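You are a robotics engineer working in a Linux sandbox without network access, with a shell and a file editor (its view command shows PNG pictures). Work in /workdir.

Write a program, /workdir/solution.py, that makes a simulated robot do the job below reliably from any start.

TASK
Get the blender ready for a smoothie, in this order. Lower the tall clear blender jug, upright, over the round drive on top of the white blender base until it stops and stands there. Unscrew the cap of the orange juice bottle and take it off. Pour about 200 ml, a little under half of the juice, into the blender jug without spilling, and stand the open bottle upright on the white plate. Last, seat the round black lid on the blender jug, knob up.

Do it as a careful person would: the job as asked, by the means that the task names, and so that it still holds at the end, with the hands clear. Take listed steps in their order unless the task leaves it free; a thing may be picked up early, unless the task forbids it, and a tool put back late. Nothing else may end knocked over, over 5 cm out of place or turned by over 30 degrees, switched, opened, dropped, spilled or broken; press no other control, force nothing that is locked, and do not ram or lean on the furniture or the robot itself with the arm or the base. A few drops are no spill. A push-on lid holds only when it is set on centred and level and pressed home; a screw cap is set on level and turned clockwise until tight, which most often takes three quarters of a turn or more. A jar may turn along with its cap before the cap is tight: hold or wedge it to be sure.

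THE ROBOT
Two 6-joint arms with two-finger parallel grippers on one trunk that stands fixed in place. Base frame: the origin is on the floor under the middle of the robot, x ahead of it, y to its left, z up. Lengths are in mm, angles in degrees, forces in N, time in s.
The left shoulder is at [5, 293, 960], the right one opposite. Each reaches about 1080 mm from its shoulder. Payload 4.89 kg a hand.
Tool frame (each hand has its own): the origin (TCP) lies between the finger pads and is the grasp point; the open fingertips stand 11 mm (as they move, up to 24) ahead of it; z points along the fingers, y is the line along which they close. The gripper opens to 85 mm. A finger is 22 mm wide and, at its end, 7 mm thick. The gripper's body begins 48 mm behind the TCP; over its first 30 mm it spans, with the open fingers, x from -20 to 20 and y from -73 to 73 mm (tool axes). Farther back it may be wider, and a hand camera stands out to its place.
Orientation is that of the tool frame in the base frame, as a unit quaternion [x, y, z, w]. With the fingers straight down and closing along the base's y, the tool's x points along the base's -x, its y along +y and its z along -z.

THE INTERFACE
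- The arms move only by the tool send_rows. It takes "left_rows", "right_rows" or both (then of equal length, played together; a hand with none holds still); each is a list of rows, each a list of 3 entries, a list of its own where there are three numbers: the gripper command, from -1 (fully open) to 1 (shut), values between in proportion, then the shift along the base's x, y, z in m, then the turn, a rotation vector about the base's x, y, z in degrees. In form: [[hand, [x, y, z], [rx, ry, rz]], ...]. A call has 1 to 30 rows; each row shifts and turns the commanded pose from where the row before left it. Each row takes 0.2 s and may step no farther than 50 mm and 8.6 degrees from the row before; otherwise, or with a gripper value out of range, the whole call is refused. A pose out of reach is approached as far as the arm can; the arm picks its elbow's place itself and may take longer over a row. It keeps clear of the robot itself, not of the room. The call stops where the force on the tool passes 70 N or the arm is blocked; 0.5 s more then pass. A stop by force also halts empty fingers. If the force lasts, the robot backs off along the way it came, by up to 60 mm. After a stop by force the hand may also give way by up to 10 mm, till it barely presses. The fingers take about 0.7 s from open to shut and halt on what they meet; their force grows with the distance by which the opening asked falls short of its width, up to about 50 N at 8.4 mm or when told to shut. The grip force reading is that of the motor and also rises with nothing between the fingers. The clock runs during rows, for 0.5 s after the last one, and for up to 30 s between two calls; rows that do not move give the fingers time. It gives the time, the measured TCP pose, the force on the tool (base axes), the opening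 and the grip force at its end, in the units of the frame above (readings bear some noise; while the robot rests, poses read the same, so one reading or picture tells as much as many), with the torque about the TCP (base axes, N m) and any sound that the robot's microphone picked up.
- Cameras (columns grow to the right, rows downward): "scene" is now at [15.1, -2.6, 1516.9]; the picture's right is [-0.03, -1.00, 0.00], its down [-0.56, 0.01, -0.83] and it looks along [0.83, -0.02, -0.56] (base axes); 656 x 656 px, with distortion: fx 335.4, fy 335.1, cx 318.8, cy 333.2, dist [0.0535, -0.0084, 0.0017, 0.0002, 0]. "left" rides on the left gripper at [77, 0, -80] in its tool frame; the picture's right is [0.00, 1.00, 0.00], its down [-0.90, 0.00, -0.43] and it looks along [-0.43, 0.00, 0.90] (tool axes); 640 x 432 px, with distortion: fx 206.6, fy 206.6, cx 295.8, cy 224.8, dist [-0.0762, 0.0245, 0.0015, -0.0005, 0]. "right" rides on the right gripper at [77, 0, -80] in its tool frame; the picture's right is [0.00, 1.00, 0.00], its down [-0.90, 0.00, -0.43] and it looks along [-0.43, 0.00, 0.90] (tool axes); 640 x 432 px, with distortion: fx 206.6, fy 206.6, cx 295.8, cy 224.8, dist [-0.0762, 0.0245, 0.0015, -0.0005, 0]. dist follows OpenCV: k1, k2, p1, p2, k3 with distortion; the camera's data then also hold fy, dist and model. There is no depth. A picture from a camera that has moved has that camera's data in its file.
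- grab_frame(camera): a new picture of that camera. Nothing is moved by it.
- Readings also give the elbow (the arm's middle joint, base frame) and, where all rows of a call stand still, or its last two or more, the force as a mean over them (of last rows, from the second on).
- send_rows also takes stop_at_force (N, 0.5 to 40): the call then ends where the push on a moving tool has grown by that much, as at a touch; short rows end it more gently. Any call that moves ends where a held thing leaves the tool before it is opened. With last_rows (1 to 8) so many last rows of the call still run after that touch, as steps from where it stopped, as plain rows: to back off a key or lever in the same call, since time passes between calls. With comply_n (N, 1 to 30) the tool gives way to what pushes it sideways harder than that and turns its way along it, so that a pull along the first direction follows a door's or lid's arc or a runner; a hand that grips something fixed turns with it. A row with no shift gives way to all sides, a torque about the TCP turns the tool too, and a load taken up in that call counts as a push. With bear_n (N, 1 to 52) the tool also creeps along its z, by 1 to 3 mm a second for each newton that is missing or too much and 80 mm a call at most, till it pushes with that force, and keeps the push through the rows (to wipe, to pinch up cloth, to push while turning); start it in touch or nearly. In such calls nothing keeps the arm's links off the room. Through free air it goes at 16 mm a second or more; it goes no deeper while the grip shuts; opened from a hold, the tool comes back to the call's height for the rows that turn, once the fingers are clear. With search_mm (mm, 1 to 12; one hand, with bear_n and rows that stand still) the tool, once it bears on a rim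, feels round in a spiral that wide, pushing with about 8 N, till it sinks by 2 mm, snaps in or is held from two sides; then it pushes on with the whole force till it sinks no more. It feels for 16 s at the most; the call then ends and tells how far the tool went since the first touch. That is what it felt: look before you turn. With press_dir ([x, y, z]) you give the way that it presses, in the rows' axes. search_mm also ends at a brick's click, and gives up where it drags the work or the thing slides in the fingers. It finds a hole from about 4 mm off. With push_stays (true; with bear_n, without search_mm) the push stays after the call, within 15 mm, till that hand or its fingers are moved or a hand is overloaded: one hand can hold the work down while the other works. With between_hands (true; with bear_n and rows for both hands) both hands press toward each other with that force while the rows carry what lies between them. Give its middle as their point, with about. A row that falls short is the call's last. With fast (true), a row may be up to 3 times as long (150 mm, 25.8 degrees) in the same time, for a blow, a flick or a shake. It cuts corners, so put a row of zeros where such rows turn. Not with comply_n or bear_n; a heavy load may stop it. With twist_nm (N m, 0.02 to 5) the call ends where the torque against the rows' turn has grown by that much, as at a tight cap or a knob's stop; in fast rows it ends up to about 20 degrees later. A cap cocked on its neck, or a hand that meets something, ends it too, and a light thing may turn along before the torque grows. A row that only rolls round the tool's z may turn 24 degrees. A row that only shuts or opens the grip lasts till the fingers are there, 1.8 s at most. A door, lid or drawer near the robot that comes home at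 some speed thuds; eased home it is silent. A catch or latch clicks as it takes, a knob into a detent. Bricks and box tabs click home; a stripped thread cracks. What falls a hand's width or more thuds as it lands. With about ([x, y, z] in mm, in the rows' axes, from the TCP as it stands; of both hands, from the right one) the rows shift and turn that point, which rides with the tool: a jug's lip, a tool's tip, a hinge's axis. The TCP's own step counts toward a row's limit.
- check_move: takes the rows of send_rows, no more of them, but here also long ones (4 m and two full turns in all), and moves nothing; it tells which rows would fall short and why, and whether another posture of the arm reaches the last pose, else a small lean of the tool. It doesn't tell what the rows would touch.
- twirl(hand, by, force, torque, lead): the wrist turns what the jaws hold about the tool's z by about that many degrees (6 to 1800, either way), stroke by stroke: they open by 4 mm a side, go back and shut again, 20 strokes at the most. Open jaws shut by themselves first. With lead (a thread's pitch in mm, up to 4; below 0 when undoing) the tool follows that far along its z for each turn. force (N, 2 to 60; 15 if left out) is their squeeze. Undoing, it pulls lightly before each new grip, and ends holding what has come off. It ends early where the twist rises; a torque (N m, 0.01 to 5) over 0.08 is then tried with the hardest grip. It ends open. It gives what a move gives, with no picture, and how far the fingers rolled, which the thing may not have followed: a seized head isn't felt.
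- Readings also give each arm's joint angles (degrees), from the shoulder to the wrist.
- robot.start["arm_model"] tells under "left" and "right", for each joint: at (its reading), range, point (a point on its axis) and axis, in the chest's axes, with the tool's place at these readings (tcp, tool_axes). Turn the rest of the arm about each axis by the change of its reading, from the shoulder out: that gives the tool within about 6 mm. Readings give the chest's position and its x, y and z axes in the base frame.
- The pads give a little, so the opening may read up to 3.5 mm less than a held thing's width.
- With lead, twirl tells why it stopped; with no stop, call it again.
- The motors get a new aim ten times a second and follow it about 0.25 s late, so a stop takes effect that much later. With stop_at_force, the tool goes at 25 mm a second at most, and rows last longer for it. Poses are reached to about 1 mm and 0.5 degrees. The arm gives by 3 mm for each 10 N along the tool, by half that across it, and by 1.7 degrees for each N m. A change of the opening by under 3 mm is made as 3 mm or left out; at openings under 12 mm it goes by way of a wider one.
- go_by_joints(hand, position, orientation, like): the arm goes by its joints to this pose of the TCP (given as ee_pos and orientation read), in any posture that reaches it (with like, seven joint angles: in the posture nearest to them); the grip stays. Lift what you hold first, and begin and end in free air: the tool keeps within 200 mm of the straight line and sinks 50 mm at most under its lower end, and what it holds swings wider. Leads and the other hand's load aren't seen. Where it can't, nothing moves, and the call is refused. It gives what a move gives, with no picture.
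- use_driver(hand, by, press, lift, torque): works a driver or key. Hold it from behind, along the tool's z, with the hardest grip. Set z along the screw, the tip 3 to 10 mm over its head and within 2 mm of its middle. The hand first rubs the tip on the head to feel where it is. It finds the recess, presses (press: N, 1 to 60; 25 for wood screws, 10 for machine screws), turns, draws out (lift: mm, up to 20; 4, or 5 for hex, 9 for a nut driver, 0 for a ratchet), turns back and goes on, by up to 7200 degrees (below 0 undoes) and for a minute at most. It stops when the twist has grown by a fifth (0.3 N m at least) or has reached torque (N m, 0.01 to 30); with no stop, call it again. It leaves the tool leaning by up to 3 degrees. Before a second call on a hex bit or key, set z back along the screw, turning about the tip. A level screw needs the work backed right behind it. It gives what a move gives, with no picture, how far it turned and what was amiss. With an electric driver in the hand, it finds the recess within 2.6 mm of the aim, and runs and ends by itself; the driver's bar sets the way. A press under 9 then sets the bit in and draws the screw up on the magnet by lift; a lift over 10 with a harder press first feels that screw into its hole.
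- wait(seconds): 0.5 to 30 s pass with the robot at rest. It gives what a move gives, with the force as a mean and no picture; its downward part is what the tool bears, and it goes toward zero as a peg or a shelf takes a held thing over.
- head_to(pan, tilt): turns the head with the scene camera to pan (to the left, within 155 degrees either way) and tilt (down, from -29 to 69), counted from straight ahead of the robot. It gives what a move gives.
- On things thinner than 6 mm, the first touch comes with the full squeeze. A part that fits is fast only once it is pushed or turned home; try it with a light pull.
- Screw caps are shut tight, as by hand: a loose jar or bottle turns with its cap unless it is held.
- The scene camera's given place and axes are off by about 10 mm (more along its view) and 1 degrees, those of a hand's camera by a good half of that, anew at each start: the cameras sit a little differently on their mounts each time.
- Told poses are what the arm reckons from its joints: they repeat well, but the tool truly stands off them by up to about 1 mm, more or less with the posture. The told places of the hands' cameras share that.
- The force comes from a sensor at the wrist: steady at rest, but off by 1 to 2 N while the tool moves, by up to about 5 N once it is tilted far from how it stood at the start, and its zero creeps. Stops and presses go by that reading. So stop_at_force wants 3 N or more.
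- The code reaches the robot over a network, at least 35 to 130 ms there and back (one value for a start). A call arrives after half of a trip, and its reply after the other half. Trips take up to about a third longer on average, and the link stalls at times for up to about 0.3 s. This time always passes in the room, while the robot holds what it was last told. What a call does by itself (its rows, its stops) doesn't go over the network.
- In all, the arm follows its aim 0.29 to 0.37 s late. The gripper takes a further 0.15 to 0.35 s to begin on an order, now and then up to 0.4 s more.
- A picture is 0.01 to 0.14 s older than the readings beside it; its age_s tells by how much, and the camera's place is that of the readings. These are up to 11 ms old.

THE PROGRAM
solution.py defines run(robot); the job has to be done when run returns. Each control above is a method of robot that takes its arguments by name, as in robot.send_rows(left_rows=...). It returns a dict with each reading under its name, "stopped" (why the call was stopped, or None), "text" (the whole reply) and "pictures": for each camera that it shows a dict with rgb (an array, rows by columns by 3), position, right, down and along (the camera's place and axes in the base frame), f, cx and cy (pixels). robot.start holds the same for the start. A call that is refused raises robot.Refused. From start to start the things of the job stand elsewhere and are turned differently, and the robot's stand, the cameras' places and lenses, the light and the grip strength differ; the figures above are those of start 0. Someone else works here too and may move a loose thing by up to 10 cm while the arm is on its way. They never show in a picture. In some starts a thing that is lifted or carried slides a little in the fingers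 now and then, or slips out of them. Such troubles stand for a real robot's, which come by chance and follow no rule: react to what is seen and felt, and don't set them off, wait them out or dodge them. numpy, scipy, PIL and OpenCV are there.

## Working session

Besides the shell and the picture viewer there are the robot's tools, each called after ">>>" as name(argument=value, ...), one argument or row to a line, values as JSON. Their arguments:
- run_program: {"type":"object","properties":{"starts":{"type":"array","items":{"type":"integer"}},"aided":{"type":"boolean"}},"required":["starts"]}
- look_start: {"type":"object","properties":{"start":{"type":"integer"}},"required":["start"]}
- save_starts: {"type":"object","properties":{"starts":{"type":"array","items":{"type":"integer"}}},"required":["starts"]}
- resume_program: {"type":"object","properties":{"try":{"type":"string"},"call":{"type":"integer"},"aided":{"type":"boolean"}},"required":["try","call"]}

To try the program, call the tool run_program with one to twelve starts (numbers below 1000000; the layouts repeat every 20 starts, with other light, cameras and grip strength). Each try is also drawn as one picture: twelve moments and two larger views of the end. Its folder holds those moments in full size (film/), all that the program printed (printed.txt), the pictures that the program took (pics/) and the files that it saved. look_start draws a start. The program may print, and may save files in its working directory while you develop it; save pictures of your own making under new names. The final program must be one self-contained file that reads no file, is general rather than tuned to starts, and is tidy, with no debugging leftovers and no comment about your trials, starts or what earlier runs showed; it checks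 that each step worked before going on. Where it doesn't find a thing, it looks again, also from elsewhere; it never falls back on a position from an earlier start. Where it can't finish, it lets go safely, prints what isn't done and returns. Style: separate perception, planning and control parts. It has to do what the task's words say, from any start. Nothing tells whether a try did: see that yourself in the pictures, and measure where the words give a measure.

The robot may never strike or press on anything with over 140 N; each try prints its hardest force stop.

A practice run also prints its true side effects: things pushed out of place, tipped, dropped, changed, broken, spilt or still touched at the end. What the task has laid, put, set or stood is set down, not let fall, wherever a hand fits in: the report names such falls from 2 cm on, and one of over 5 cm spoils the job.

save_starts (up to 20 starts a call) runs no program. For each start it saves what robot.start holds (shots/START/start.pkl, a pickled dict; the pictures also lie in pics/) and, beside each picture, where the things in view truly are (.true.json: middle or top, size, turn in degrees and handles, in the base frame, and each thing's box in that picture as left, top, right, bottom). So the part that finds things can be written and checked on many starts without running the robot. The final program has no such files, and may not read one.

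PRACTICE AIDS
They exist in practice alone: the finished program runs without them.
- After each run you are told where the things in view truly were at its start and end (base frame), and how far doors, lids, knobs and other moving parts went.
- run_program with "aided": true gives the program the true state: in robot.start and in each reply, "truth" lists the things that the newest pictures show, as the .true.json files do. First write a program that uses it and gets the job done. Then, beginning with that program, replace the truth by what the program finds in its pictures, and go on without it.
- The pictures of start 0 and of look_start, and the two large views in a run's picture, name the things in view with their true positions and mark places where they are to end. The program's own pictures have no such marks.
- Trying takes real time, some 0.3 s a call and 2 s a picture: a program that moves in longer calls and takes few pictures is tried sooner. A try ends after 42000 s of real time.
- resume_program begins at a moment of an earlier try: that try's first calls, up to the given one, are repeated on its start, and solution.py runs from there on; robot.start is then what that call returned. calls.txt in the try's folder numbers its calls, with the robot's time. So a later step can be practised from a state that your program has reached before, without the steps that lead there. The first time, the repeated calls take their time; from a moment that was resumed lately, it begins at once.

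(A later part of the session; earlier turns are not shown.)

```bash
cd /workdir; ls; ls src dev; wc -l src/*; ls -d */ | head -50
```

```text
__pycache__
dev
pics
runs
shots
solution.py
src
start0
view
dev:
ba.pkl
ba.py
build.sh
cam.py
e1.py
e10.py
e11.py
e2.py
e3.py
e4.py
e5.py
e6.py
e7.py
e8.py
e9.py
ed.py
kin.py
layouts.pkl
lib.py
lidset.py
list.py
lm.pkl
lm.py
lm0.pkl
logger.py
mock.py
mont.py
mounts.pkl
ov.py
pics.py
pp.py
rlog.py
room.py
rooms.pkl
sil.pkl
sil.py
sil2.pkl
sil2.py
src_016
src_017
src_old
survey.py
t_app.py
t_app2.py
t_arm.py
t_body.py
t_body2.py
t_body3.py
t_bot.py
t_bot2.py
t_find.py
t_h.py
t_h2.py
t_h3.py
t_h4.py
t_held.py
t_juice.py
t_level.py
t_level2.py
t_lid.py
t_lid2.py
t_lid3.py
t_lid4.py
t_lid5.py
t_lid6.py
t_lid7.py
t_lid8.py
t_lid9.py
t_lr.py
t_mount.py
t_noise.py
t_ov.py
t_plan.py
t_plate.py
t_r13.py
t_room2.py
t_room3.py
t_scale.py
t_self.py
t_shape.py
t_survey.py
xlib.py

src:
a2_shapes.py
a_geometry.py
b1_view.py
b2_things.py
c1_arm.py
c2_space.py
c3_planner.py
c4_plans.py
d1_hand.py
d2_skills.py
e_job.py
   44 src/a2_shapes.py
  120 src/a_geometry.py
  136 src/b1_view.py
  194 src/b2_things.py
   56 src/c1_arm.py
  100 src/c2_space.py
  124 src/c3_planner.py
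  208 src/c4_plans.py
  137 src/d1_hand.py
  186 src/d2_skills.py
  239 src/e_job.py
 1544 total
__pycache__/
dev/
pics/
runs/
shots/
src/
start0/
view/
```

```bash
cd /workdir; cat src/a_geometry.py src/a2_shapes.py src/b1_view.py
```

```text
"""Get the blender ready: jug on the base, cap off, 200 ml of juice in, bottle on the plate, lid on.

The left hand handles the jug, the cap and the lid; the right hand holds and pours the bottle.
The file has five parts: shapes and geometry, perception, planning, control, and the job itself.
Lengths are in mm, angles in degrees, forces in N and volumes in ml; places are in the base frame.
"""
import copy
import itertools
from collections import namedtuple

import numpy as np
from scipy import ndimage, optimize
from scipy.spatial.transform import Rotation

# ======================================================================================
# Shapes and geometry
# ======================================================================================

ORIGIN, UP = np.zeros(3), np.array([0.0, 0.0, 1.0])


class Trouble(Exception):
    """A step cannot be done; the text says why."""


def heading(angle):
    """Level unit vector(s) at this angle to the left of straight ahead."""
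    angle = np.radians(angle)
    return np.stack([np.cos(angle), np.sin(angle), np.zeros_like(angle)], axis=-1)


def bearing(vector):
    return float(np.degrees(np.arctan2(vector[1], vector[0])))


def wrap(angle):
    return (angle + 180.0) % 360.0 - 180.0


def unit(vectors):
    return vectors / np.linalg.norm(vectors, axis=-1, keepdims=True)


def at_height(place, z):
    return np.array([place[0], place[1], z], float)


def apart(a, b):
    """Level distance between two places."""
    return float(np.hypot(a[0] - b[0], a[1] - b[1]))


def grid(xs, ys, zs):
    """All places with these coordinates, indexed by x, y and z."""
    return np.stack(np.meshgrid(xs, ys, zs, indexing="ij"), axis=-1).astype(float)


def lattice(spans, step):
    """A list of the places, so far apart, that lie within these distances of the origin along x, y and z."""
    counts = np.floor(np.asarray(spans) / step + 1e-6)
    return step * grid(*(np.arange(-count, count + 1) for count in counts)).reshape(-1, 3)


def turn(axis, angle):
    return Rotation.from_rotvec(np.radians(angle) * unit(np.asarray(axis, float))).as_matrix()


def tool_axes(yaw, pitch):
    """Tool axes with the fingers pointing along yaw and down by pitch, the camera underneath."""
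    return turn(UP, yaw) @ turn([0, 1, 0], pitch - 90) @ np.diag([-1.0, 1.0, -1.0])


class Pose(namedtuple("Pose", "p R")):
    """A place and a set of axes (the columns of R). a @ b is the pose that b has within a."""

    def __matmul__(self, other):
        return Pose(self.outer(other.p), self.R @ other.R)

    @property
    def inverse(self):
        return Pose(self.inner(ORIGIN), self.R.T)

    @property
    def yaw(self):
        return bearing(self.R[:, 0])

    @property
    def lean(self):
        return float(np.degrees(np.arccos(min(self.R[2, 2], 1.0))))

    def moved(self, shift):
        return Pose(self.p + shift, self.R)

    def outer(self, points):
        """Own coordinates to the base frame."""
        return self.p + np.asarray(points) @ self.R.T

    def inner(self, points):
        """Base frame to own coordinates."""
        return (np.asarray(points) - self.p) @ self.R


def upright(foot, yaw=0.0):
    """The frame of a thing that stands at foot."""
    return Pose(np.array(foot, float), turn(UP, yaw))


def tipping(pivot, angles):
    """The change of a frame that tips about one of its points, by these angles about its x and y."""
    spin = Rotation.from_rotvec([*angles, 0], degrees=True).as_matrix()
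    return Pose(pivot - spin @ pivot, spin)


def between(start, end, step, twist):
    """Poses on the straight way from start (left out) to end, in steps no larger than given."""
    rotvec = Rotation.from_matrix(end.R @ start.R.T).as_rotvec()
    count = int(max(np.linalg.norm(end.p - start.p) / step, np.degrees(np.linalg.norm(rotvec)) / twist)) + 1
    shares = np.arange(1, count + 1)[:, None] / count
    turns = Rotation.from_rotvec(shares * rotvec).as_matrix() @ start.R
    return [Pose(p, R) for p, R in zip(start.p + shares * (end.p - start.p), turns)]


# The kitchen, from the counter's front corner at the side wall: x into the counter, y from the wall.
COUNTER_Z, COUNTER_THICK, FAR = 930.0, 30.0, 3000.0
FURNITURE = {
    "counter": ([0, -FAR, 0], [FAR, FAR, COUNTER_Z]),
    "side wall": ([-FAR, -FAR, 0], [FAR, 0, FAR]),
    "pinboard": ([-FAR, -FAR, 1230], [0, 25, FAR]),
    "back wall": ([640, -FAR, 0], [FAR, FAR, FAR]),
    "cupboard": ([325, 620, 1510], [FAR, FAR, FAR]),
    "airer": ([-FAR, 400, 0], [-690, 900, 1340]),
    "bread bin": ([250, 0, 0], [FAR, 420, 1130]),
    "sandwich press": ([175, 815, 0], [FAR, FAR, 1050]),
    "beaker": ([35, 1110, 0], [FAR, FAR, 1045]),
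    "air fryer": ([60, 1220, 0], [FAR, FAR, 1270]),
}

# The things of the job. Each has a frame at its foot, and the jug's handle points along its x.
JUG_HEIGHT, JUG_RADIUS, JUG_WALL = 206.5, 68.5, 3.0
COLLAR_RADIUS = 50.0
HUB_RADIUS, HUB_HEIGHT = 29.5, 29.0
HANDLE = np.array([[76, 181], [94, 179], [106, 168], [107, 150], [107, 130], [107, 110], [105, 92], [92, 83], [76, 77]])
HANDLE_THICK = 16.5
JUICE_LEVELS = np.array([25.0, 31.0, 50.0, 70.0, 85.0])
JUICE_RADII = np.array([44.5, 47.0, 54.5, 59.5, 61.0])
JUICE_VOLUMES = np.array([0.0, 35.0, 205.0, 420.0, 600.0])
JUICE_WEIGHT = 0.0102
BASE_HEIGHT, BASE_RADIUS, DRIVE_RADIUS = 150.0, 78.0, 14.6
BOTTLE_HEIGHT, BOTTLE_RADIUS, NECK_RADIUS, LABEL_FOOT = 198.0, 35.0, 17.0, 31.0
CAP_TOP, CAP_HEIGHT, CAP_RADIUS = 201.0, 16.0, 20.0
PLATE_RADIUS, PLATE_HEIGHT, PLATE_FLOOR = 100.0, 20.5, 6.0
LID_RADIUS, LID_EDGE, LID_PLUG, LID_HEIGHT, KNOB_RADIUS, KNOB_HEIGHT = 72.5, 26.0, 12.0, 40.0, 24.0, 12.0

OPEN, CAMERA = 85.0, np.array([77.0, 0.0, -80.0])


def handle_points(foot, angles):
    """The middle line of the jug's handle, from its upper end."""
    return foot + HANDLE[:, :1] * heading(angles)[..., None, :] + HANDLE[:, 1:] * UP


def fingertip(gap):
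    """How far the fingertips stand ahead of the TCP at this opening."""
    return 24.0 - 57.0 * (1 - np.sqrt(1 - ((gap / 2 - 6) / 57.0) ** 2))


# ======================================================================================
# Perception
# ======================================================================================

class View:
    """One picture with its camera, read at places given in the base frame.

    Places in the picture are complex numbers, column + 1j * row. The map orange is about 1 on juice,
    label and cap, and about 0 on white, grey and black things.
    """

    def __init__(self, picture):
        axes = Rotation.from_matrix(np.array([picture["right"], picture["down"], picture["along"]]).T)
        self.picture, self.pose = picture, Pose(np.array(picture["position"], float), axes.as_matrix())
        colour = ndimage.gaussian_filter(picture["rgb"].astype(np.float32), (0.7, 0.7, 0))
        red, blue = colour[..., 0], colour[..., 2]
        self.light = colour.mean(axis=2)
        self.orange = np.clip((0.7 * red - blue - 6) / (0.3 * red + 20), 0, 1)
        self.light_edges = self.edges(self.light, 1.5)
        self.dim_edges = self.edges(np.log(self.light + 4), 0.03)
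        self.orange_edges = self.edges(red - blue, 6.0)

    def posed(self, pose):
        other = copy.copy(self)
        other.pose = pose
        return other

    def mounted(self, mount):
        """The same view with its camera's pose corrected by a shift and a rotation vector in its own axes."""
        return self.posed(self.pose @ Pose(mount[:3], Rotation.from_rotvec(mount[3:], degrees=True).as_matrix()))

    def within(self, frame):
        """The same view, read at places given in this frame."""
        return self.posed(frame.inverse @ self.pose)

    @staticmethod
    def edges(image, floor):
        """The gradient, scaled so that it is about 1 long on every edge that is steeper than floor."""
        down, right = np.gradient(ndimage.gaussian_filter(image, 0.5))
        return (right + 1j * down) / (ndimage.maximum_filter(np.hypot(right, down), 5) + floor)

    def pixels(self, points):
        local = self.pose.inner(points)
        depth = np.maximum(local[..., 2], 1e-3)
        x, y = local[..., 0] / depth, local[..., 1] / depth
        k1, k2, p1, p2, k3 = self.picture["dist"]
        r2 = np.minimum(x * x + y * y, 4.0)
        scale = 1 + r2 * (k1 + r2 * (k2 + r2 * k3))
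        column = self.picture["f"] * (x * scale + 2 * p1 * x * y + p2 * (r2 + 2 * x * x)) + self.picture["cx"]
        row = self.picture["fy"] * (y * scale + 2 * p2 * x * y + p1 * (r2 + 2 * y * y)) + self.picture["cy"]
        return column + 1j * row

    @staticmethod
    def read(image, pixels, outside=0.0):
        return ndimage.map_coordinates(image, [pixels.imag, pixels.real], order=1, cval=outside)

    def at(self, image, points):
        return self.read(image, self.pixels(points))

    def course(self, points, tangents):
        """Where a curve's points lie in the picture, and the curve's direction there."""
        pixels = self.pixels(points)
        step = self.pixels(points + 0.1 * unit(tangents)) - pixels
        return pixels, step / (np.abs(step) + 1e-9)

    def step(self, edges, points, tangents):
        """How clearly an edge follows a curve: 1 if the picture is higher on its left, -1 if on its right."""
        pixels, direction = self.course(points, tangents)
        gradient = self.read(edges, pixels) / (direction + 1e-9)
        return -gradient.imag * np.abs(gradient.imag) / (np.abs(gradient) + 1e-6)

    def line(self, points, tangents, width):
        """How clearly a line of this width (mm) follows a curve: 1 for a pale one, -1 for a dark one."""
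        pixels, direction = self.course(points, tangents)
        half = np.maximum(0.5 * width * self.picture["f"] / np.linalg.norm(points - self.pose.p, axis=-1), 1.2)
        left, right = ((self.read(self.light_edges, pixels + side * 1j * half * direction) / (direction + 1e-9)).imag
                       for side in (-1, 1))
        return np.maximum(np.minimum(left, -right), 0) - np.maximum(np.minimum(-left, right), 0)


def find_room(view):
    """The room's frame, from the counter's front edge and its end at the side wall; None if not seen."""
    light = np.log(view.light + 10)

    def sharpest_drop(offsets, points, width):
        profile = view.read(light, view.pixels(points), np.nan)
        drops = np.clip(profile[:-width] - profile[width:], -1, 2)
        drop = np.nansum(drops, axis=1) / np.maximum(np.isfinite(drops).sum(axis=1), points.shape[1] / 3)
        drop = ndimage.uniform_filter1d(drop, width - 1)
        return offsets[drop.argmax() + width // 2], drop.max()

    xs, ys = np.arange(300, 700, 2.0), np.arange(-900, -400, 2.0)
    across_front = grid(xs, np.arange(-400, 500, 15.0), [COUNTER_Z - COUNTER_THICK])[:, :, 0]
    front, front_drop = sharpest_drop(xs, across_front, 6)
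    across_end = grid(front + np.arange(20, 240, 6.0), ys, [COUNTER_Z])[:, :, 0].swapaxes(0, 1)
    wall, wall_drop = sharpest_drop(ys, across_end, 4)
    if min(front_drop, wall_drop) < 0.3:
        return None
    return Pose(np.array([front, wall, 0.0]), np.eye(3))


# Straight stretches of the open gripper's outline as its own camera sees it: one side, tool frame, dark to the right.
GRIPPER_EDGES = np.array([
    [[9.8, -46.7, 7.4], [9.5, -42.6, 7.6]], [[8.0, -42.7, 9.25], [-8.0, -42.6, 9.2]],
    [[-11.1, -42.7, 4.6], [-11.1, -42.7, -24.5]], [[12.85, -70.1, -65.8], [12.3, -73.25, -44.7]],
    [[-11.8, -61.6, -44.8], [-12.1, -60.2, -57.8]], [[17.4, -29.65, -68.6], [17.3, -37.45, -59.45]],
    [[10.65, -14.3, -50.25], [10.5, -8.8, -50.15]], [[10.45, -6.2, -50.6], [10.45, -1.8, -51.8]],
    [[7.0, -55.85, -22.2], [6.85, -55.9, -4.6]], [[7.0, -65.45, -34.35], [7.15, -60.75, -32.75]]])


def find_mount(view, tool):
    """How a hand's camera really sits, from the outline of its open gripper against a pale background."""
    ends = tool.outer(np.concatenate([GRIPPER_EDGES, GRIPPER_EDGES[:, ::-1] * [1, -1, 1]]))
    tangents = np.repeat(ends[:, 1] - ends[:, 0], 8, axis=0)
    points = np.repeat(ends[:, 0], 8, axis=0) + np.tile(np.linspace(0, 1, 8), len(ends))[:, None] * tangents
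    blurred = view.edges(ndimage.gaussian_filter(view.light, 3), 2.0)
    shifts = lattice([15, 15, 15], 1.5)
    fits = view.step(blurred, points - (shifts @ view.pose.R.T)[:, None], tangents).sum(axis=1)
    mount = np.r_[shifts[fits.argmax()], 0, 0, 0]
    for reach in (7, 5, 3, 3):
        pixels, direction = view.mounted(mount).course(points, tangents)
        offsets = np.arange(-reach, reach + 0.1, 0.25)
        profile = view.read(view.light, pixels[:, None] + 1j * direction[:, None] * offsets, np.nan)
        fall = np.nan_to_num(-np.gradient(profile, axis=1))
        weight = np.maximum(fall - 0.5 * fall.max(axis=1, keepdims=True), 0) + 1e-9
        found = pixels + 1j * direction * (weight @ offsets) / weight.sum(axis=1)
        clear = (fall.max(axis=1) > 2) & np.isfinite(profile).all(axis=1)

        def misfit(trial):
            gaps = ((view.mounted(trial).pixels(points) - found) / direction).imag[clear]
            return np.r_[gaps, trial / [10, 10, 10, 1, 1, 1]]

        mount = optimize.least_squares(misfit, mount, loss="soft_l1", f_scale=0.3).x
    return mount if np.sum(np.abs(misfit(mount)) < 0.7) > 0.5 * len(points) else None
```

```bash
cd /workdir; cat src/b2_things.py
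```

```text
def circle(feet, radius, height, count=32):
    """Points and anticlockwise tangents of a level circle above each of the feet."""
    angles = np.arange(count) * 360.0 / count
    return feet[..., None, :] + radius * heading(angles) + height * UP, heading(angles + 90)


def facing(view, points, tangents):
    """Which points of a circle lie on the side of an upright cylinder that faces the camera."""
    return np.sum(np.cross(tangents, UP) * (view.pose.p - points), axis=-1) > 0


def flanks(view, feet, radius, heights):
    """Points and tangents of an upright cylinder's two outline edges, with the cylinder on their left."""
    toward = view.pose.p - feet
    angle = np.degrees(np.arctan2(toward[..., 1], toward[..., 0]))[..., None]
    spread = np.degrees(np.arccos(np.minimum(radius / np.hypot(toward[..., 0], toward[..., 1]), 1)))[..., None]
    sides = np.repeat([1.0, -1.0], len(heights))
    points = feet[..., None, :] + radius * heading(angle + sides * spread) + np.tile(heights, 2)[:, None] * UP
    return points, sides[:, None] * UP


def near_half(view, edges, feet, radius, height):
    """How clearly an edge follows the half of a circle that faces the camera."""
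    curve = circle(feet, radius, height, 48)
    near = facing(view, *curve)
    return np.sum(near * view.step(edges, *curve), axis=-1) / np.maximum(near.sum(axis=-1), 1)


def drum_outline(view, edges, feet, radius, low, high):
    """How clearly an edge follows each point of a short upright cylinder's outline, seen from above."""
    top, bottom = circle(feet, radius, high), circle(feet, radius, low)
    return np.where(facing(view, *top), view.step(edges, *bottom), view.step(edges, *top))


def plate_match(view, feet):
    return view.step(view.light_edges, *circle(feet, PLATE_RADIUS, PLATE_HEIGHT, 48)).mean(axis=-1)


def far_rim_match(view, feet):
    """Over a bottle held above the plate, only the far side of its rim shows, to the left and right."""
    angles = bearing(view.pose.R[:, 2]) + np.r_[np.linspace(-95, -35, 12), np.linspace(35, 95, 12)]
    points = feet[..., None, :] + PLATE_RADIUS * heading(angles) + PLATE_HEIGHT * UP
    return view.step(view.light_edges, points, heading(angles + 90)).mean(axis=-1)


def drive_match(view, feet):
    edge = -view.step(view.light_edges, *circle(feet, DRIVE_RADIUS, BASE_HEIGHT, 16)).mean(axis=-1)
    dark = view.at(view.light, circle(feet, 7, BASE_HEIGHT, 4)[0]).max(axis=-1)
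    white = np.percentile(view.at(view.light, circle(feet, 38, BASE_HEIGHT, 12)[0]), 25, axis=-1)
    return edge * np.clip((white - dark) / (0.5 * white + 10), 0, 1)


def bottle_foot_match(view, feet):
    """The juice's lower edge and the white line under the label; these keep their places in a squeeze."""
    curve = circle(feet, BOTTLE_RADIUS, LABEL_FOOT, 24)
    near = facing(view, *curve)
    stripe = np.sum(near * view.line(*curve, 2.0), axis=-1) / np.maximum(near.sum(axis=-1), 1)
    return 0.5 * (stripe + near_half(view, view.orange_edges, feet, BOTTLE_RADIUS - 2, 3))


def bottle_match(view, feet):
    juice = view.step(view.orange_edges, *flanks(view, feet, BOTTLE_RADIUS - 0.3, np.linspace(10, 27, 4)))
    label = view.step(view.orange_edges, *flanks(view, feet, BOTTLE_RADIUS + 1, np.linspace(38, 100, 6)))
    inside = view.at(view.orange, feet[..., None, :] + np.outer([12, 22, 45, 70], UP)).mean(axis=-1)
    fit = 0.25 * juice.mean(axis=-1) + 0.25 * label.mean(axis=-1) + 0.5 * bottle_foot_match(view, feet)
    return np.minimum(2 * inside, 1) * fit


def cap_match(view, feet):
    edge = drum_outline(view, view.orange_edges, feet, CAP_RADIUS, 0, CAP_HEIGHT)
    inside = view.at(view.orange, circle(feet, 12, CAP_HEIGHT, 6)[0]).mean(axis=-1)
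    return inside * np.maximum(edge, 0).mean(axis=-1)


def collar_match(view, feet):
    sides = view.step(view.light_edges, *flanks(view, feet, COLLAR_RADIUS, [6, 14, 22])).mean(axis=-1)
    return -0.7 * near_half(view, view.light_edges, feet, COLLAR_RADIUS, 0) - 0.3 * sides


def hub_match(view, feet):
    return view.step(view.light_edges, *circle(feet, HUB_RADIUS, HUB_HEIGHT)).mean(axis=-1)


def rim_match(view, feet):
    return np.abs(view.line(*circle(feet, JUG_RADIUS, JUG_HEIGHT, 48), JUG_WALL)).mean(axis=-1)


def jug_match(view, feet):
    """The steel hub shows anywhere, the rim over the dark counter and the black collar on the white base."""
    outline = collar_match if feet[..., 2].min() > COUNTER_Z + BASE_HEIGHT / 2 else rim_match
    return 0.6 * (hub_match(view, feet) + outline(view, feet))


def lid_darkness(view, feet):
    pale = np.percentile(view.at(view.light, circle(feet, 50, LID_EDGE, 8)[0]), 80, axis=-1)
    return np.clip((130 - pale) / 40, 0, 1)


def lid_match(view, feet):
    """The lid is as dark as the counter; what shows is the shade under its near edge and under its knob's."""
    edge = near_half(view, view.dim_edges, feet, LID_RADIUS, LID_EDGE - 2)
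    knob = near_half(view, view.dim_edges, feet, KNOB_RADIUS, LID_HEIGHT - 2)
    return np.sqrt(np.maximum(edge, 0) * np.maximum(knob, 0)) * lid_darkness(view, feet)


def close_lid_match(view, feet):
    """From close by, the lid's rounded edge shows as a pale line and its knob's side as a black band."""
    gleam = np.maximum(view.line(*circle(feet, LID_RADIUS - 1, LID_EDGE - 1.5, 48), 2.5), 0).mean(axis=-1)
    edge = gleam + 0.6 * near_half(view, view.dim_edges, feet, LID_RADIUS, LID_EDGE - 3.5)
    top, bottom = (near_half(view, view.dim_edges, feet, KNOB_RADIUS, LID_HEIGHT - down) for down in (3.5, 11.5))
    sides = view.step(view.dim_edges, *flanks(view, feet, KNOB_RADIUS - 1, LID_HEIGHT - np.array([4, 7, 10])))
    knob = 0.5 * (top - bottom) - 0.4 * sides.mean(axis=-1)
    return np.sqrt(np.maximum(edge, 0) * np.maximum(knob, 0)) * lid_darkness(view, feet)


def raised_lid_match(view, feet):
    """At the jug's top the lid stands out black against the tiles."""
    return -drum_outline(view, view.dim_edges, feet, LID_RADIUS, LID_PLUG + 1, LID_EDGE - 0.5).mean(axis=-1)


def find_handle(views, foot):
    """Which way the jug's black handle points, and how clearly that way beats any other (2 is clear)."""
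    angles = np.arange(-180, 180, 2.0)
    line = handle_points(foot, angles)
    tangents = np.tile(np.diff(line, axis=1), (1, 3, 1))
    points = np.tile(line[:, :-1], (1, 3, 1)) + np.repeat([1 / 6, 1 / 2, 5 / 6], len(HANDLE) - 1)[:, None] * tangents
    fit = 0
    for view in views:
        left = 0.5 * HANDLE_THICK * unit(np.cross(tangents, points - view.pose.p))
        sides = np.array([view.step(view.light_edges, points + left, tangents),
                          -view.step(view.light_edges, points - left, tangents)])
        fit += (sides.min(axis=0) + sides.mean(axis=0) + np.abs(sides).min(axis=0)).mean(axis=-1)
    best = angles[fit.argmax()]
    return best, (fit.max() - fit[np.abs(wrap(angles - best)) > 20].max()) / (fit.std() + 1e-9)


def juice_volume(view, foot):
    """How much juice the jug holds, from the far edge of its surface; None if no surface shows."""
    levels = np.arange(JUICE_LEVELS[0], JUICE_LEVELS[-1], 0.25)
    radii = np.interp(levels, JUICE_LEVELS, JUICE_RADII)
    angles = bearing(foot - view.pose.p) + np.linspace(-65, 65, 40)
    points = foot + radii[:, None, None] * heading(angles) + levels[:, None, None] * UP
    below = np.minimum(4 * view.at(view.orange, points - 3 * UP), 1)
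    edge = view.step(view.orange_edges, points, heading(angles + 90))
    fit = ndimage.gaussian_filter1d((below * edge).mean(axis=1), 2)
    return float(np.interp(levels[fit.argmax()], JUICE_LEVELS, JUICE_VOLUMES)) if fit.max() > 0.25 else None


def locate(match, views, centre, reach, rise=0.0):
    """The foot within reach (along x, y) and rise of centre that the views bear out best, and how well they do."""
    coarse = np.clip(min(np.linalg.norm(view.pose.p - centre - 100 * UP) for view in views) / 100, 1.5, 4.0)
    spans = np.r_[np.broadcast_to(reach, 2), rise]
    for step in (coarse, coarse / 3, coarse / 12):
        feet = centre + lattice(spans, step)
        fits = np.concatenate([sum(match(view, part) for view in views)
                               for part in np.array_split(feet, len(feet) // 4000 + 1)])
        centre, spans = feet[fits.argmax()], (spans > 0) * step
    return centre, fits.max() / len(views)


def locate_held(match, view, frame, pivot, swing, slide):
    """The frame of a held thing that may have swung about pivot and slid, and how well the view bears it out."""
    swing, slide = np.r_[swing, 0], np.array(slide)
    for step in (1.5, 0.5):
        trials = [frame @ tipping(pivot, angles[:2]) for angles in lattice(swing, step / 2)]
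        feet = lattice(slide, step)
        fits = np.array([match(view.within(trial), feet) for trial in trials])
        trial, foot = np.unravel_index(fits.argmax(), fits.shape)
        frame = trials[trial] @ upright(feet[foot])
        swing, slide = (swing > 0) * step / 2, (slide > 0) * step
    return frame, fits.max()


# How each thing is seen in the hand: its match, how far it may swing about its x and y and slide along its
# x, y and z, and the least shift of its foot that can be told from no shift.
HELD = {
    "jug": (hub_match, (9, 9), (0, 0, 0), 0),
    "bottle": (bottle_foot_match, (0, 12), (0, 0, 30), 10),
    "lid": (raised_lid_match, (0, 12), (9, 3, 6), 5),
}

# How each thing is looked for: by which hand, with which match and how good a fit; at what height on it the
# camera aims, from how far, how steeply and along which yaws; and in which part of the room (middle, reach).
Sought = namedtuple("Sought", "hand match clear aim distance slope yaws middle reach")
FRONT, SIDE = (0, -25, -45, 45, 20, -75, 75), (65, 45, 85, 30, -60, -40, 0)
SOUGHT = {
    "base": Sought("left", drive_match, 0.6, 150, 350, 38, FRONT, (370, 600), (220, 250)),
    "jug": Sought("left", jug_match, 0.38, 100, 340, 62, FRONT, (130, 700), (130, 300)),
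    "lid": Sought("left", lid_match, 0.35, 30, 400, 50, SIDE, (130, 980), (130, 220)),
    "bottle": Sought("right", bottle_match, 0.42, 70, 340, 35, FRONT, (130, 480), (130, 300)),
    "plate": Sought("right", plate_match, 0.45, 20, 380, 62, FRONT, (130, 220), (130, 200)),
}
```

```bash
cd /workdir; cat src/c1_arm.py src/c2_space.py src/c3_planner.py
```

```text
# ======================================================================================
# Planning
# ======================================================================================

class ArmModel:
    """Closed-form kinematics of one arm in its elbow-up posture, and balls that cover its links."""

    # Beyond these angles the arm is stretched out or folds onto itself.
    ELBOW_RANGE, WRIST_RANGE = (12, 159), (20, 145)

    def __init__(self, model, chest):
        real = [0, 1, 3, 4, 5, 6]
        point = np.array(model["point"])[real] + chest
        axis = np.array(model["axis"])[real]
        self.limits = np.array(model["range"])[real]
        self.limits[2], self.limits[4] = self.ELBOW_RANGE, self.WRIST_RANGE
        self.base = point[0]
        self.side = np.sign(self.base[1])
        inward = -self.side * axis[1]
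        self.upper = np.linalg.norm(np.cross(point[2] - point[1], inward))
        self.fore = np.linalg.norm(np.cross(point[3] - point[2], inward))
        self.offset = (point[4] - self.base) @ inward
        self.crank = abs((point[5] - point[4]) @ axis[4])
        self.hand = (np.array(model["tcp"]) + chest - point[4]) @ np.array(model["tool_axes"][2])

    def solve(self, places, axes):
        """Joint angles (NaN out of reach) and the balls' centres and radii for many tool poses."""
        finger = axes[:, :, 2]
        wrist = places - self.hand * finger
        out = wrist - self.base
        with np.errstate(invalid="ignore"):
            swing = np.degrees(np.arctan2(out[:, 1], out[:, 0])
                               + self.side * np.arcsin(self.offset / np.hypot(out[:, 0], out[:, 1])))
            ahead, inward = heading(swing), heading(swing - self.side * 90)
            crank = unit(self.side * np.cross(inward, finger))
            root = wrist - self.crank * crank - self.offset * inward
            far, high = np.sum((root - self.base) * ahead, 1), root[:, 2] - self.base[2]
            bend = np.arccos((far ** 2 + high ** 2 - self.upper ** 2 - self.fore ** 2)
                             / (2 * self.upper * self.fore))
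        lean = np.arctan2(far, high) - np.arctan2(self.fore * np.sin(bend), self.upper + self.fore * np.cos(bend))
        elbow = self.base + self.upper * (np.sin(lean)[:, None] * ahead + np.cos(lean)[:, None] * UP)
        rise = np.arctan2(crank[:, 2], np.sum(crank * ahead, 1))
        roll = np.arctan2(np.sum(axes[:, :, 1] * crank, 1), -np.sum(axes[:, :, 0] * crank, 1))
        joints = np.degrees([lean, bend, lean + bend + rise,
                             np.arccos(np.sum(finger * inward, 1)), -self.side * roll]).T
        joints = np.column_stack([-self.side * swing, joints])
        links = [(self.base + 138 * inward, elbow + 138 * inward, 52, 6),
                 (elbow, elbow + 150 * inward, 68, 3),
                 (elbow + 7 * inward, root + 7 * inward, 42, 8),
                 (root - 20 * inward, root + self.offset * inward, 48, 4),
                 (wrist - (self.crank + 25) * crank, wrist, 48, 4),
                 (wrist - 25 * finger, places - 135 * finger, 46, 4)]
        centres = np.stack([a + t * (b - a) for a, b, _, n in links for t in np.linspace(0, 1, n)], axis=1)
        return joints, centres, np.repeat([link[2] for link in links], [link[3] for link in links])


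def hand_balls(gap):
    """Balls (x, y, z, radius in the tool frame) that cover a gripper and its camera."""
    balls = [(0, 0, -105, 38), (0, 0, -72, 27), (78, 0, -97, 23), (52, 0, -105, 14), (-42, 0, -105, 30)]
    for side in (1, -1):
        balls += [(0, side * (gap / 2 + 3), fingertip(gap) - 10, 12), (0, side * (gap / 2 + 6), -15, 14),
                  (0, side * (gap / 2 + 16), -42, 17), (0, side * (gap / 4 + 34), -68, 19)]
    return np.array(balls, float)


def sized(points, radius):
    points = np.atleast_2d(points)
    return np.column_stack([points, np.full(len(points), float(radius))])


def ring(radius, height, count, thickness):
    return sized(circle(ORIGIN, radius, height, count)[0], thickness)


# Balls that cover the things while they are carried, in each thing's own frame.
BALLS = {
    "jug": np.vstack([ring(COLLAR_RADIUS - 11, 12, 12, 13), sized(np.outer([65, 105, 145], UP), 65),
                      ring(JUG_RADIUS - 10, JUG_HEIGHT - 12, 16, 14), sized(handle_points(ORIGIN, 0.0), 12)]),
    "bottle": np.vstack([ring(BOTTLE_RADIUS - 10, 10, 8, 11), sized(np.outer([40, 65, 90, 110, 128], UP), 36),
                         sized(152 * UP, 28), sized(np.outer([170, 186], UP), NECK_RADIUS + 2)]),
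    "lid": ring(LID_RADIUS - 10, 12, 16, 12),
    "cap": ring(CAP_RADIUS - 8, 8, 6, 9),
}

# Upright cylinders that cover the things while they stand: the part's name, its foot, radius and height.
POSTS = {
    "jug": [("jug", ORIGIN, COLLAR_RADIUS + 6, 45), ("jug", 45 * UP, JUG_RADIUS, JUG_HEIGHT - 45),
            ("handle", [80, 0, 65], 12, 125), ("handle", [107, 0, 75], 12, 108)],
    "base": [("base", ORIGIN, BASE_RADIUS + 28, 115), ("base", ORIGIN, BASE_RADIUS - 8, BASE_HEIGHT)],
    "bottle": [("bottle", ORIGIN, BOTTLE_RADIUS + 1, 160), ("bottle", ORIGIN, CAP_RADIUS + 4, CAP_TOP)],
    "plate": [("plate", ORIGIN, PLATE_RADIUS + 1, PLATE_HEIGHT)],
    "lid": [("lid", ORIGIN, LID_RADIUS + 2, LID_EDGE + 6), ("lid", ORIGIN, KNOB_RADIUS + 2, LID_HEIGHT)],
    "cap": [("cap", ORIGIN, CAP_RADIUS, CAP_HEIGHT)],
}


def box_distance(points, low, high):
    beyond = np.maximum(np.asarray(low) - points, points - np.asarray(high))
    return np.linalg.norm(np.maximum(beyond, 0), axis=-1) + np.minimum(beyond.max(axis=-1), 0)


def post_distance(points, foot, radius, height):
    """Signed distance to an upright cylinder."""
    radial = np.linalg.norm(points[..., :2] - foot[:2], axis=-1) - radius
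    axial = np.maximum(foot[2] - points[..., 2], points[..., 2] - foot[2] - height)
    return np.hypot(np.maximum(radial, 0), np.maximum(axial, 0)) + np.minimum(np.maximum(radial, axial), 0)


# Where three of the things belong: on which other thing, and how far above its foot.
SEATS = {"jug": ("base", BASE_HEIGHT), "bottle": ("plate", PLATE_FLOOR), "lid": ("jug", JUG_HEIGHT - LID_PLUG)}


def supports(foot):
    """The parts that lie under a thing which has its foot at this height."""
    tops = {0: ("counter",), PLATE_FLOOR: ("counter", "plate"), BASE_HEIGHT: ("base",),
            BASE_HEIGHT + JUG_HEIGHT: ("jug", "handle")}
    return tops[min(tops, key=lambda top: abs(COUNTER_Z + top - foot[2]))]


class World:
    """Where the room and the standing things are believed to be, and which things have been lost from sight."""

    def __init__(self):
        self.room = None
        self.things = {}
        self.lost = set()
        self.surveyed = False

    def counter(self, x, y):
        """A place on the counter, from its front edge and the side wall."""
        return self.room.outer([x, y, COUNTER_Z])

    def seat(self, name):
        """Where a thing's foot belongs."""
        below, height = SEATS[name]
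        return self.things[below].p + height * UP

    def landing(self, name, place):
        """Where a thing's foot comes to stand when it is let go above this place."""
        seated = name in SEATS and apart(place, self.seat(name)) < 60
        return at_height(place, self.seat(name)[2] if seated else COUNTER_Z)

    def distances(self, points):
        """Name and signed distance of every obstacle, for an array of points."""
        local = self.room.inner(points)
        for name, (low, high) in FURNITURE.items():
            yield name, box_distance(local, low, high)
        if not self.surveyed:
            yield "things not found yet", box_distance(local, [-30, 0, 0], [FAR, FAR, COUNTER_Z + JUG_HEIGHT])
        for thing, frame in self.things.items():
            for name, foot, radius, height in POSTS[thing]:
                yield name, post_distance(points, frame.outer(foot), radius, height)
        yield "trunk", box_distance(points, [-90, -520, 0], [170, 520, 810])
        yield "mast", post_distance(points, np.array([-30.0, 0, 0]), 65, 1620)


# A hand's way through poses with this opening and these balls riding on it. touching names what the hand
# and its load are meant to come close to; other is the other hand's leg, if not as it stands now.
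Leg = namedtuple("Leg", "hand poses gap load touching other", defaults=(OPEN, None, (), None))


class Navigator:
    """Judges ways for the hands and finds routes between poses."""

    AMPLE = 25.0

    def __init__(self, start, world, stance):
        """stance(hand) gives a hand as it stands now, as a leg of one pose."""
        chest = np.array(start["chest position"])
        self.arms = {hand: ArmModel(start["arm_model"][hand], chest) for hand in ("left", "right")}
        self.world, self.stance = world, stance
        self.scatter, self.chance = 0.0, np.random.default_rng(0)

    def body(self, leg):
        """Joint angles along a leg, the balls' centres and radii, and how many balls belong to the arm."""
        poses = [leg.poses[0]]
        for pose in leg.poses[1:]:
            poses += between(poses[-1], pose, 20, 8)
        places, axes = np.array([pose.p for pose in poses]), np.array([pose.R for pose in poses])
        joints, centres, radii = self.arms[leg.hand].solve(places, axes)
        balls = hand_balls(leg.gap) if leg.load is None else np.vstack([hand_balls(leg.gap), leg.load])
        riding = places[:, None] + np.einsum("nij,kj->nki", axes, balls[:, :3])
        return joints, np.concatenate([centres, riding], axis=1), np.r_[radii, balls[:, 3]], len(radii)

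    def margins(self, leg):
        """Room to spare along a leg, by what limits it: mm to obstacles, and joint play scaled alike."""
        joints, centres, radii, links = self.body(leg)
        if np.isnan(joints).any() or np.abs(np.diff(joints, axis=0)).max(initial=0) > 60:
            return {"reach": -FAR}
        limits = self.arms[leg.hand].limits
        margins = {"joints": 3 * np.minimum(joints - limits[:, 0], limits[:, 1] - joints).min()}
        for name, distance in self.world.distances(centres):
            gaps = (distance - radii)[:, 1:links if name in leg.touching else None]
            margins[name] = min(margins.get(name, FAR), gaps.min())
        margins["own arm"] = self.ball_gap(centres[:, 18:], radii[18:], centres[:, :3], radii[:3] + 12)
        other = leg.other or self.stance("left" if leg.hand == "right" else "right")
        _, theirs, their_radii, _ = self.body(other._replace(load=None) if "load" in leg.touching else other)
        margins["other arm"] = self.ball_gap(centres, radii, theirs, their_radii)
        return margins

    @staticmethod
    def ball_gap(centres, radii, others, other_radii):
        spans = np.linalg.norm(centres[:, :, None] - others[:, None], axis=-1)
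        return np.nanmin(spans - radii[:, None] - other_radii, initial=FAR)

    def clearance(self, legs, hopeless=-FAR):
        """The least margin on any of the legs; the search ends once that is below hopeless."""
        least = FAR
        for leg in legs:
            least = min(least, *self.margins(leg).values())
            if least < hopeless:
                break
        return least

    def choose(self, options, legs, what):
        """The best of (dislike, plan) options: the clearance of legs(plan) counts up to AMPLE, less the dislike.

        With scatter, the dislikes are shaken by up to that much, so that a plan that failed is not tried over again.
        """
        options = [(dislike + self.scatter * self.chance.random(), plan) for dislike, plan in options]
        best, merit = None, -FAR
        for dislike, plan in sorted(options, key=lambda option: option[0]):
            if self.AMPLE - dislike <= merit:
                break
            needed = max(2.0, merit + dislike)
            clearance = min(self.clearance(legs(plan), needed), self.AMPLE)
            if clearance > needed:
                best, merit = plan, clearance - dislike
        if best is None:
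            raise Trouble(f"there is no clear way {what}")
        return best

    def route(self, hand, goal):
        """Poses that take a hand to goal and keep clear, by way of raised or drawn-back places if need be."""
        now = self.stance(hand)
        start = now.poses[0]
        wanted = min(self.AMPLE, self.clearance([now, now._replace(poses=[goal])]) - 2)
        best, most = None, -FAR
        for ways in (self.detours(start, goal, now.load is None), self.wanderings(start, goal)):
            for way in ways:
                clearance = self.clearance([now._replace(poses=[start] + way)])
                if clearance > most + 1:
                    best, most = way, clearance
                if most >= wanted:
                    break
            if most >= np.clip(wanted, -20, 3):
                return best
        raise Trouble(f"there is no clear way for the {hand} hand")

    def wanderings(self, start, goal):
        """Ways to the goal through two places picked at random."""
        rotvec = Rotation.from_matrix(goal.R @ start.R.T).as_rotvec()
        for _ in range(300):
            shifts = self.chance.uniform([-120, -150, -60], [120, 150, 180], (2, 3))
            turns = Rotation.from_rotvec(np.sort(self.chance.random(2))[:, None] * rotvec).as_matrix() @ start.R
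            yield [Pose(start.p + shifts[0], turns[0]), Pose(goal.p + shifts[1], turns[1]), goal]

    def detours(self, start, goal, may_tilt):
        """Ways to the goal, shortest first."""
        front = self.world.room.p[0]
        top = max(start.p[2], goal.p[2])
        half = Rotation.from_matrix(goal.R @ start.R.T).as_rotvec() / 2
        midway = Rotation.from_rotvec(half).as_matrix() @ start.R
        ways = []
        for z, x in itertools.product(top + np.array([0, 40, 90, 150, 220]), front + np.array([FAR, 170, 90, 20])):
            first, last = (np.array([min(pose.p[0], x), pose.p[1], z]) for pose in (start, goal))
            middle = (first + last) / 2
            ways += [[Pose(first, start.R), Pose(last, goal.R)], [Pose(first, start.R)], [Pose(last, goal.R)],
                     [Pose(middle, midway)], [Pose(first, goal.R)], [Pose(last, start.R)]]
            if may_tilt:
                steep = tool_axes(0, 70)
                ways += [[Pose(middle, steep)], [Pose(first, steep), Pose(last, steep)]]

        def length(way):
            places = [start.p] + [pose.p for pose in way] + [goal.p]
            return np.linalg.norm(np.diff(places, axis=0), axis=1).sum() + 10 * len(way)

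        return [way + [goal] for way in [[]] + sorted(ways, key=length)]
```

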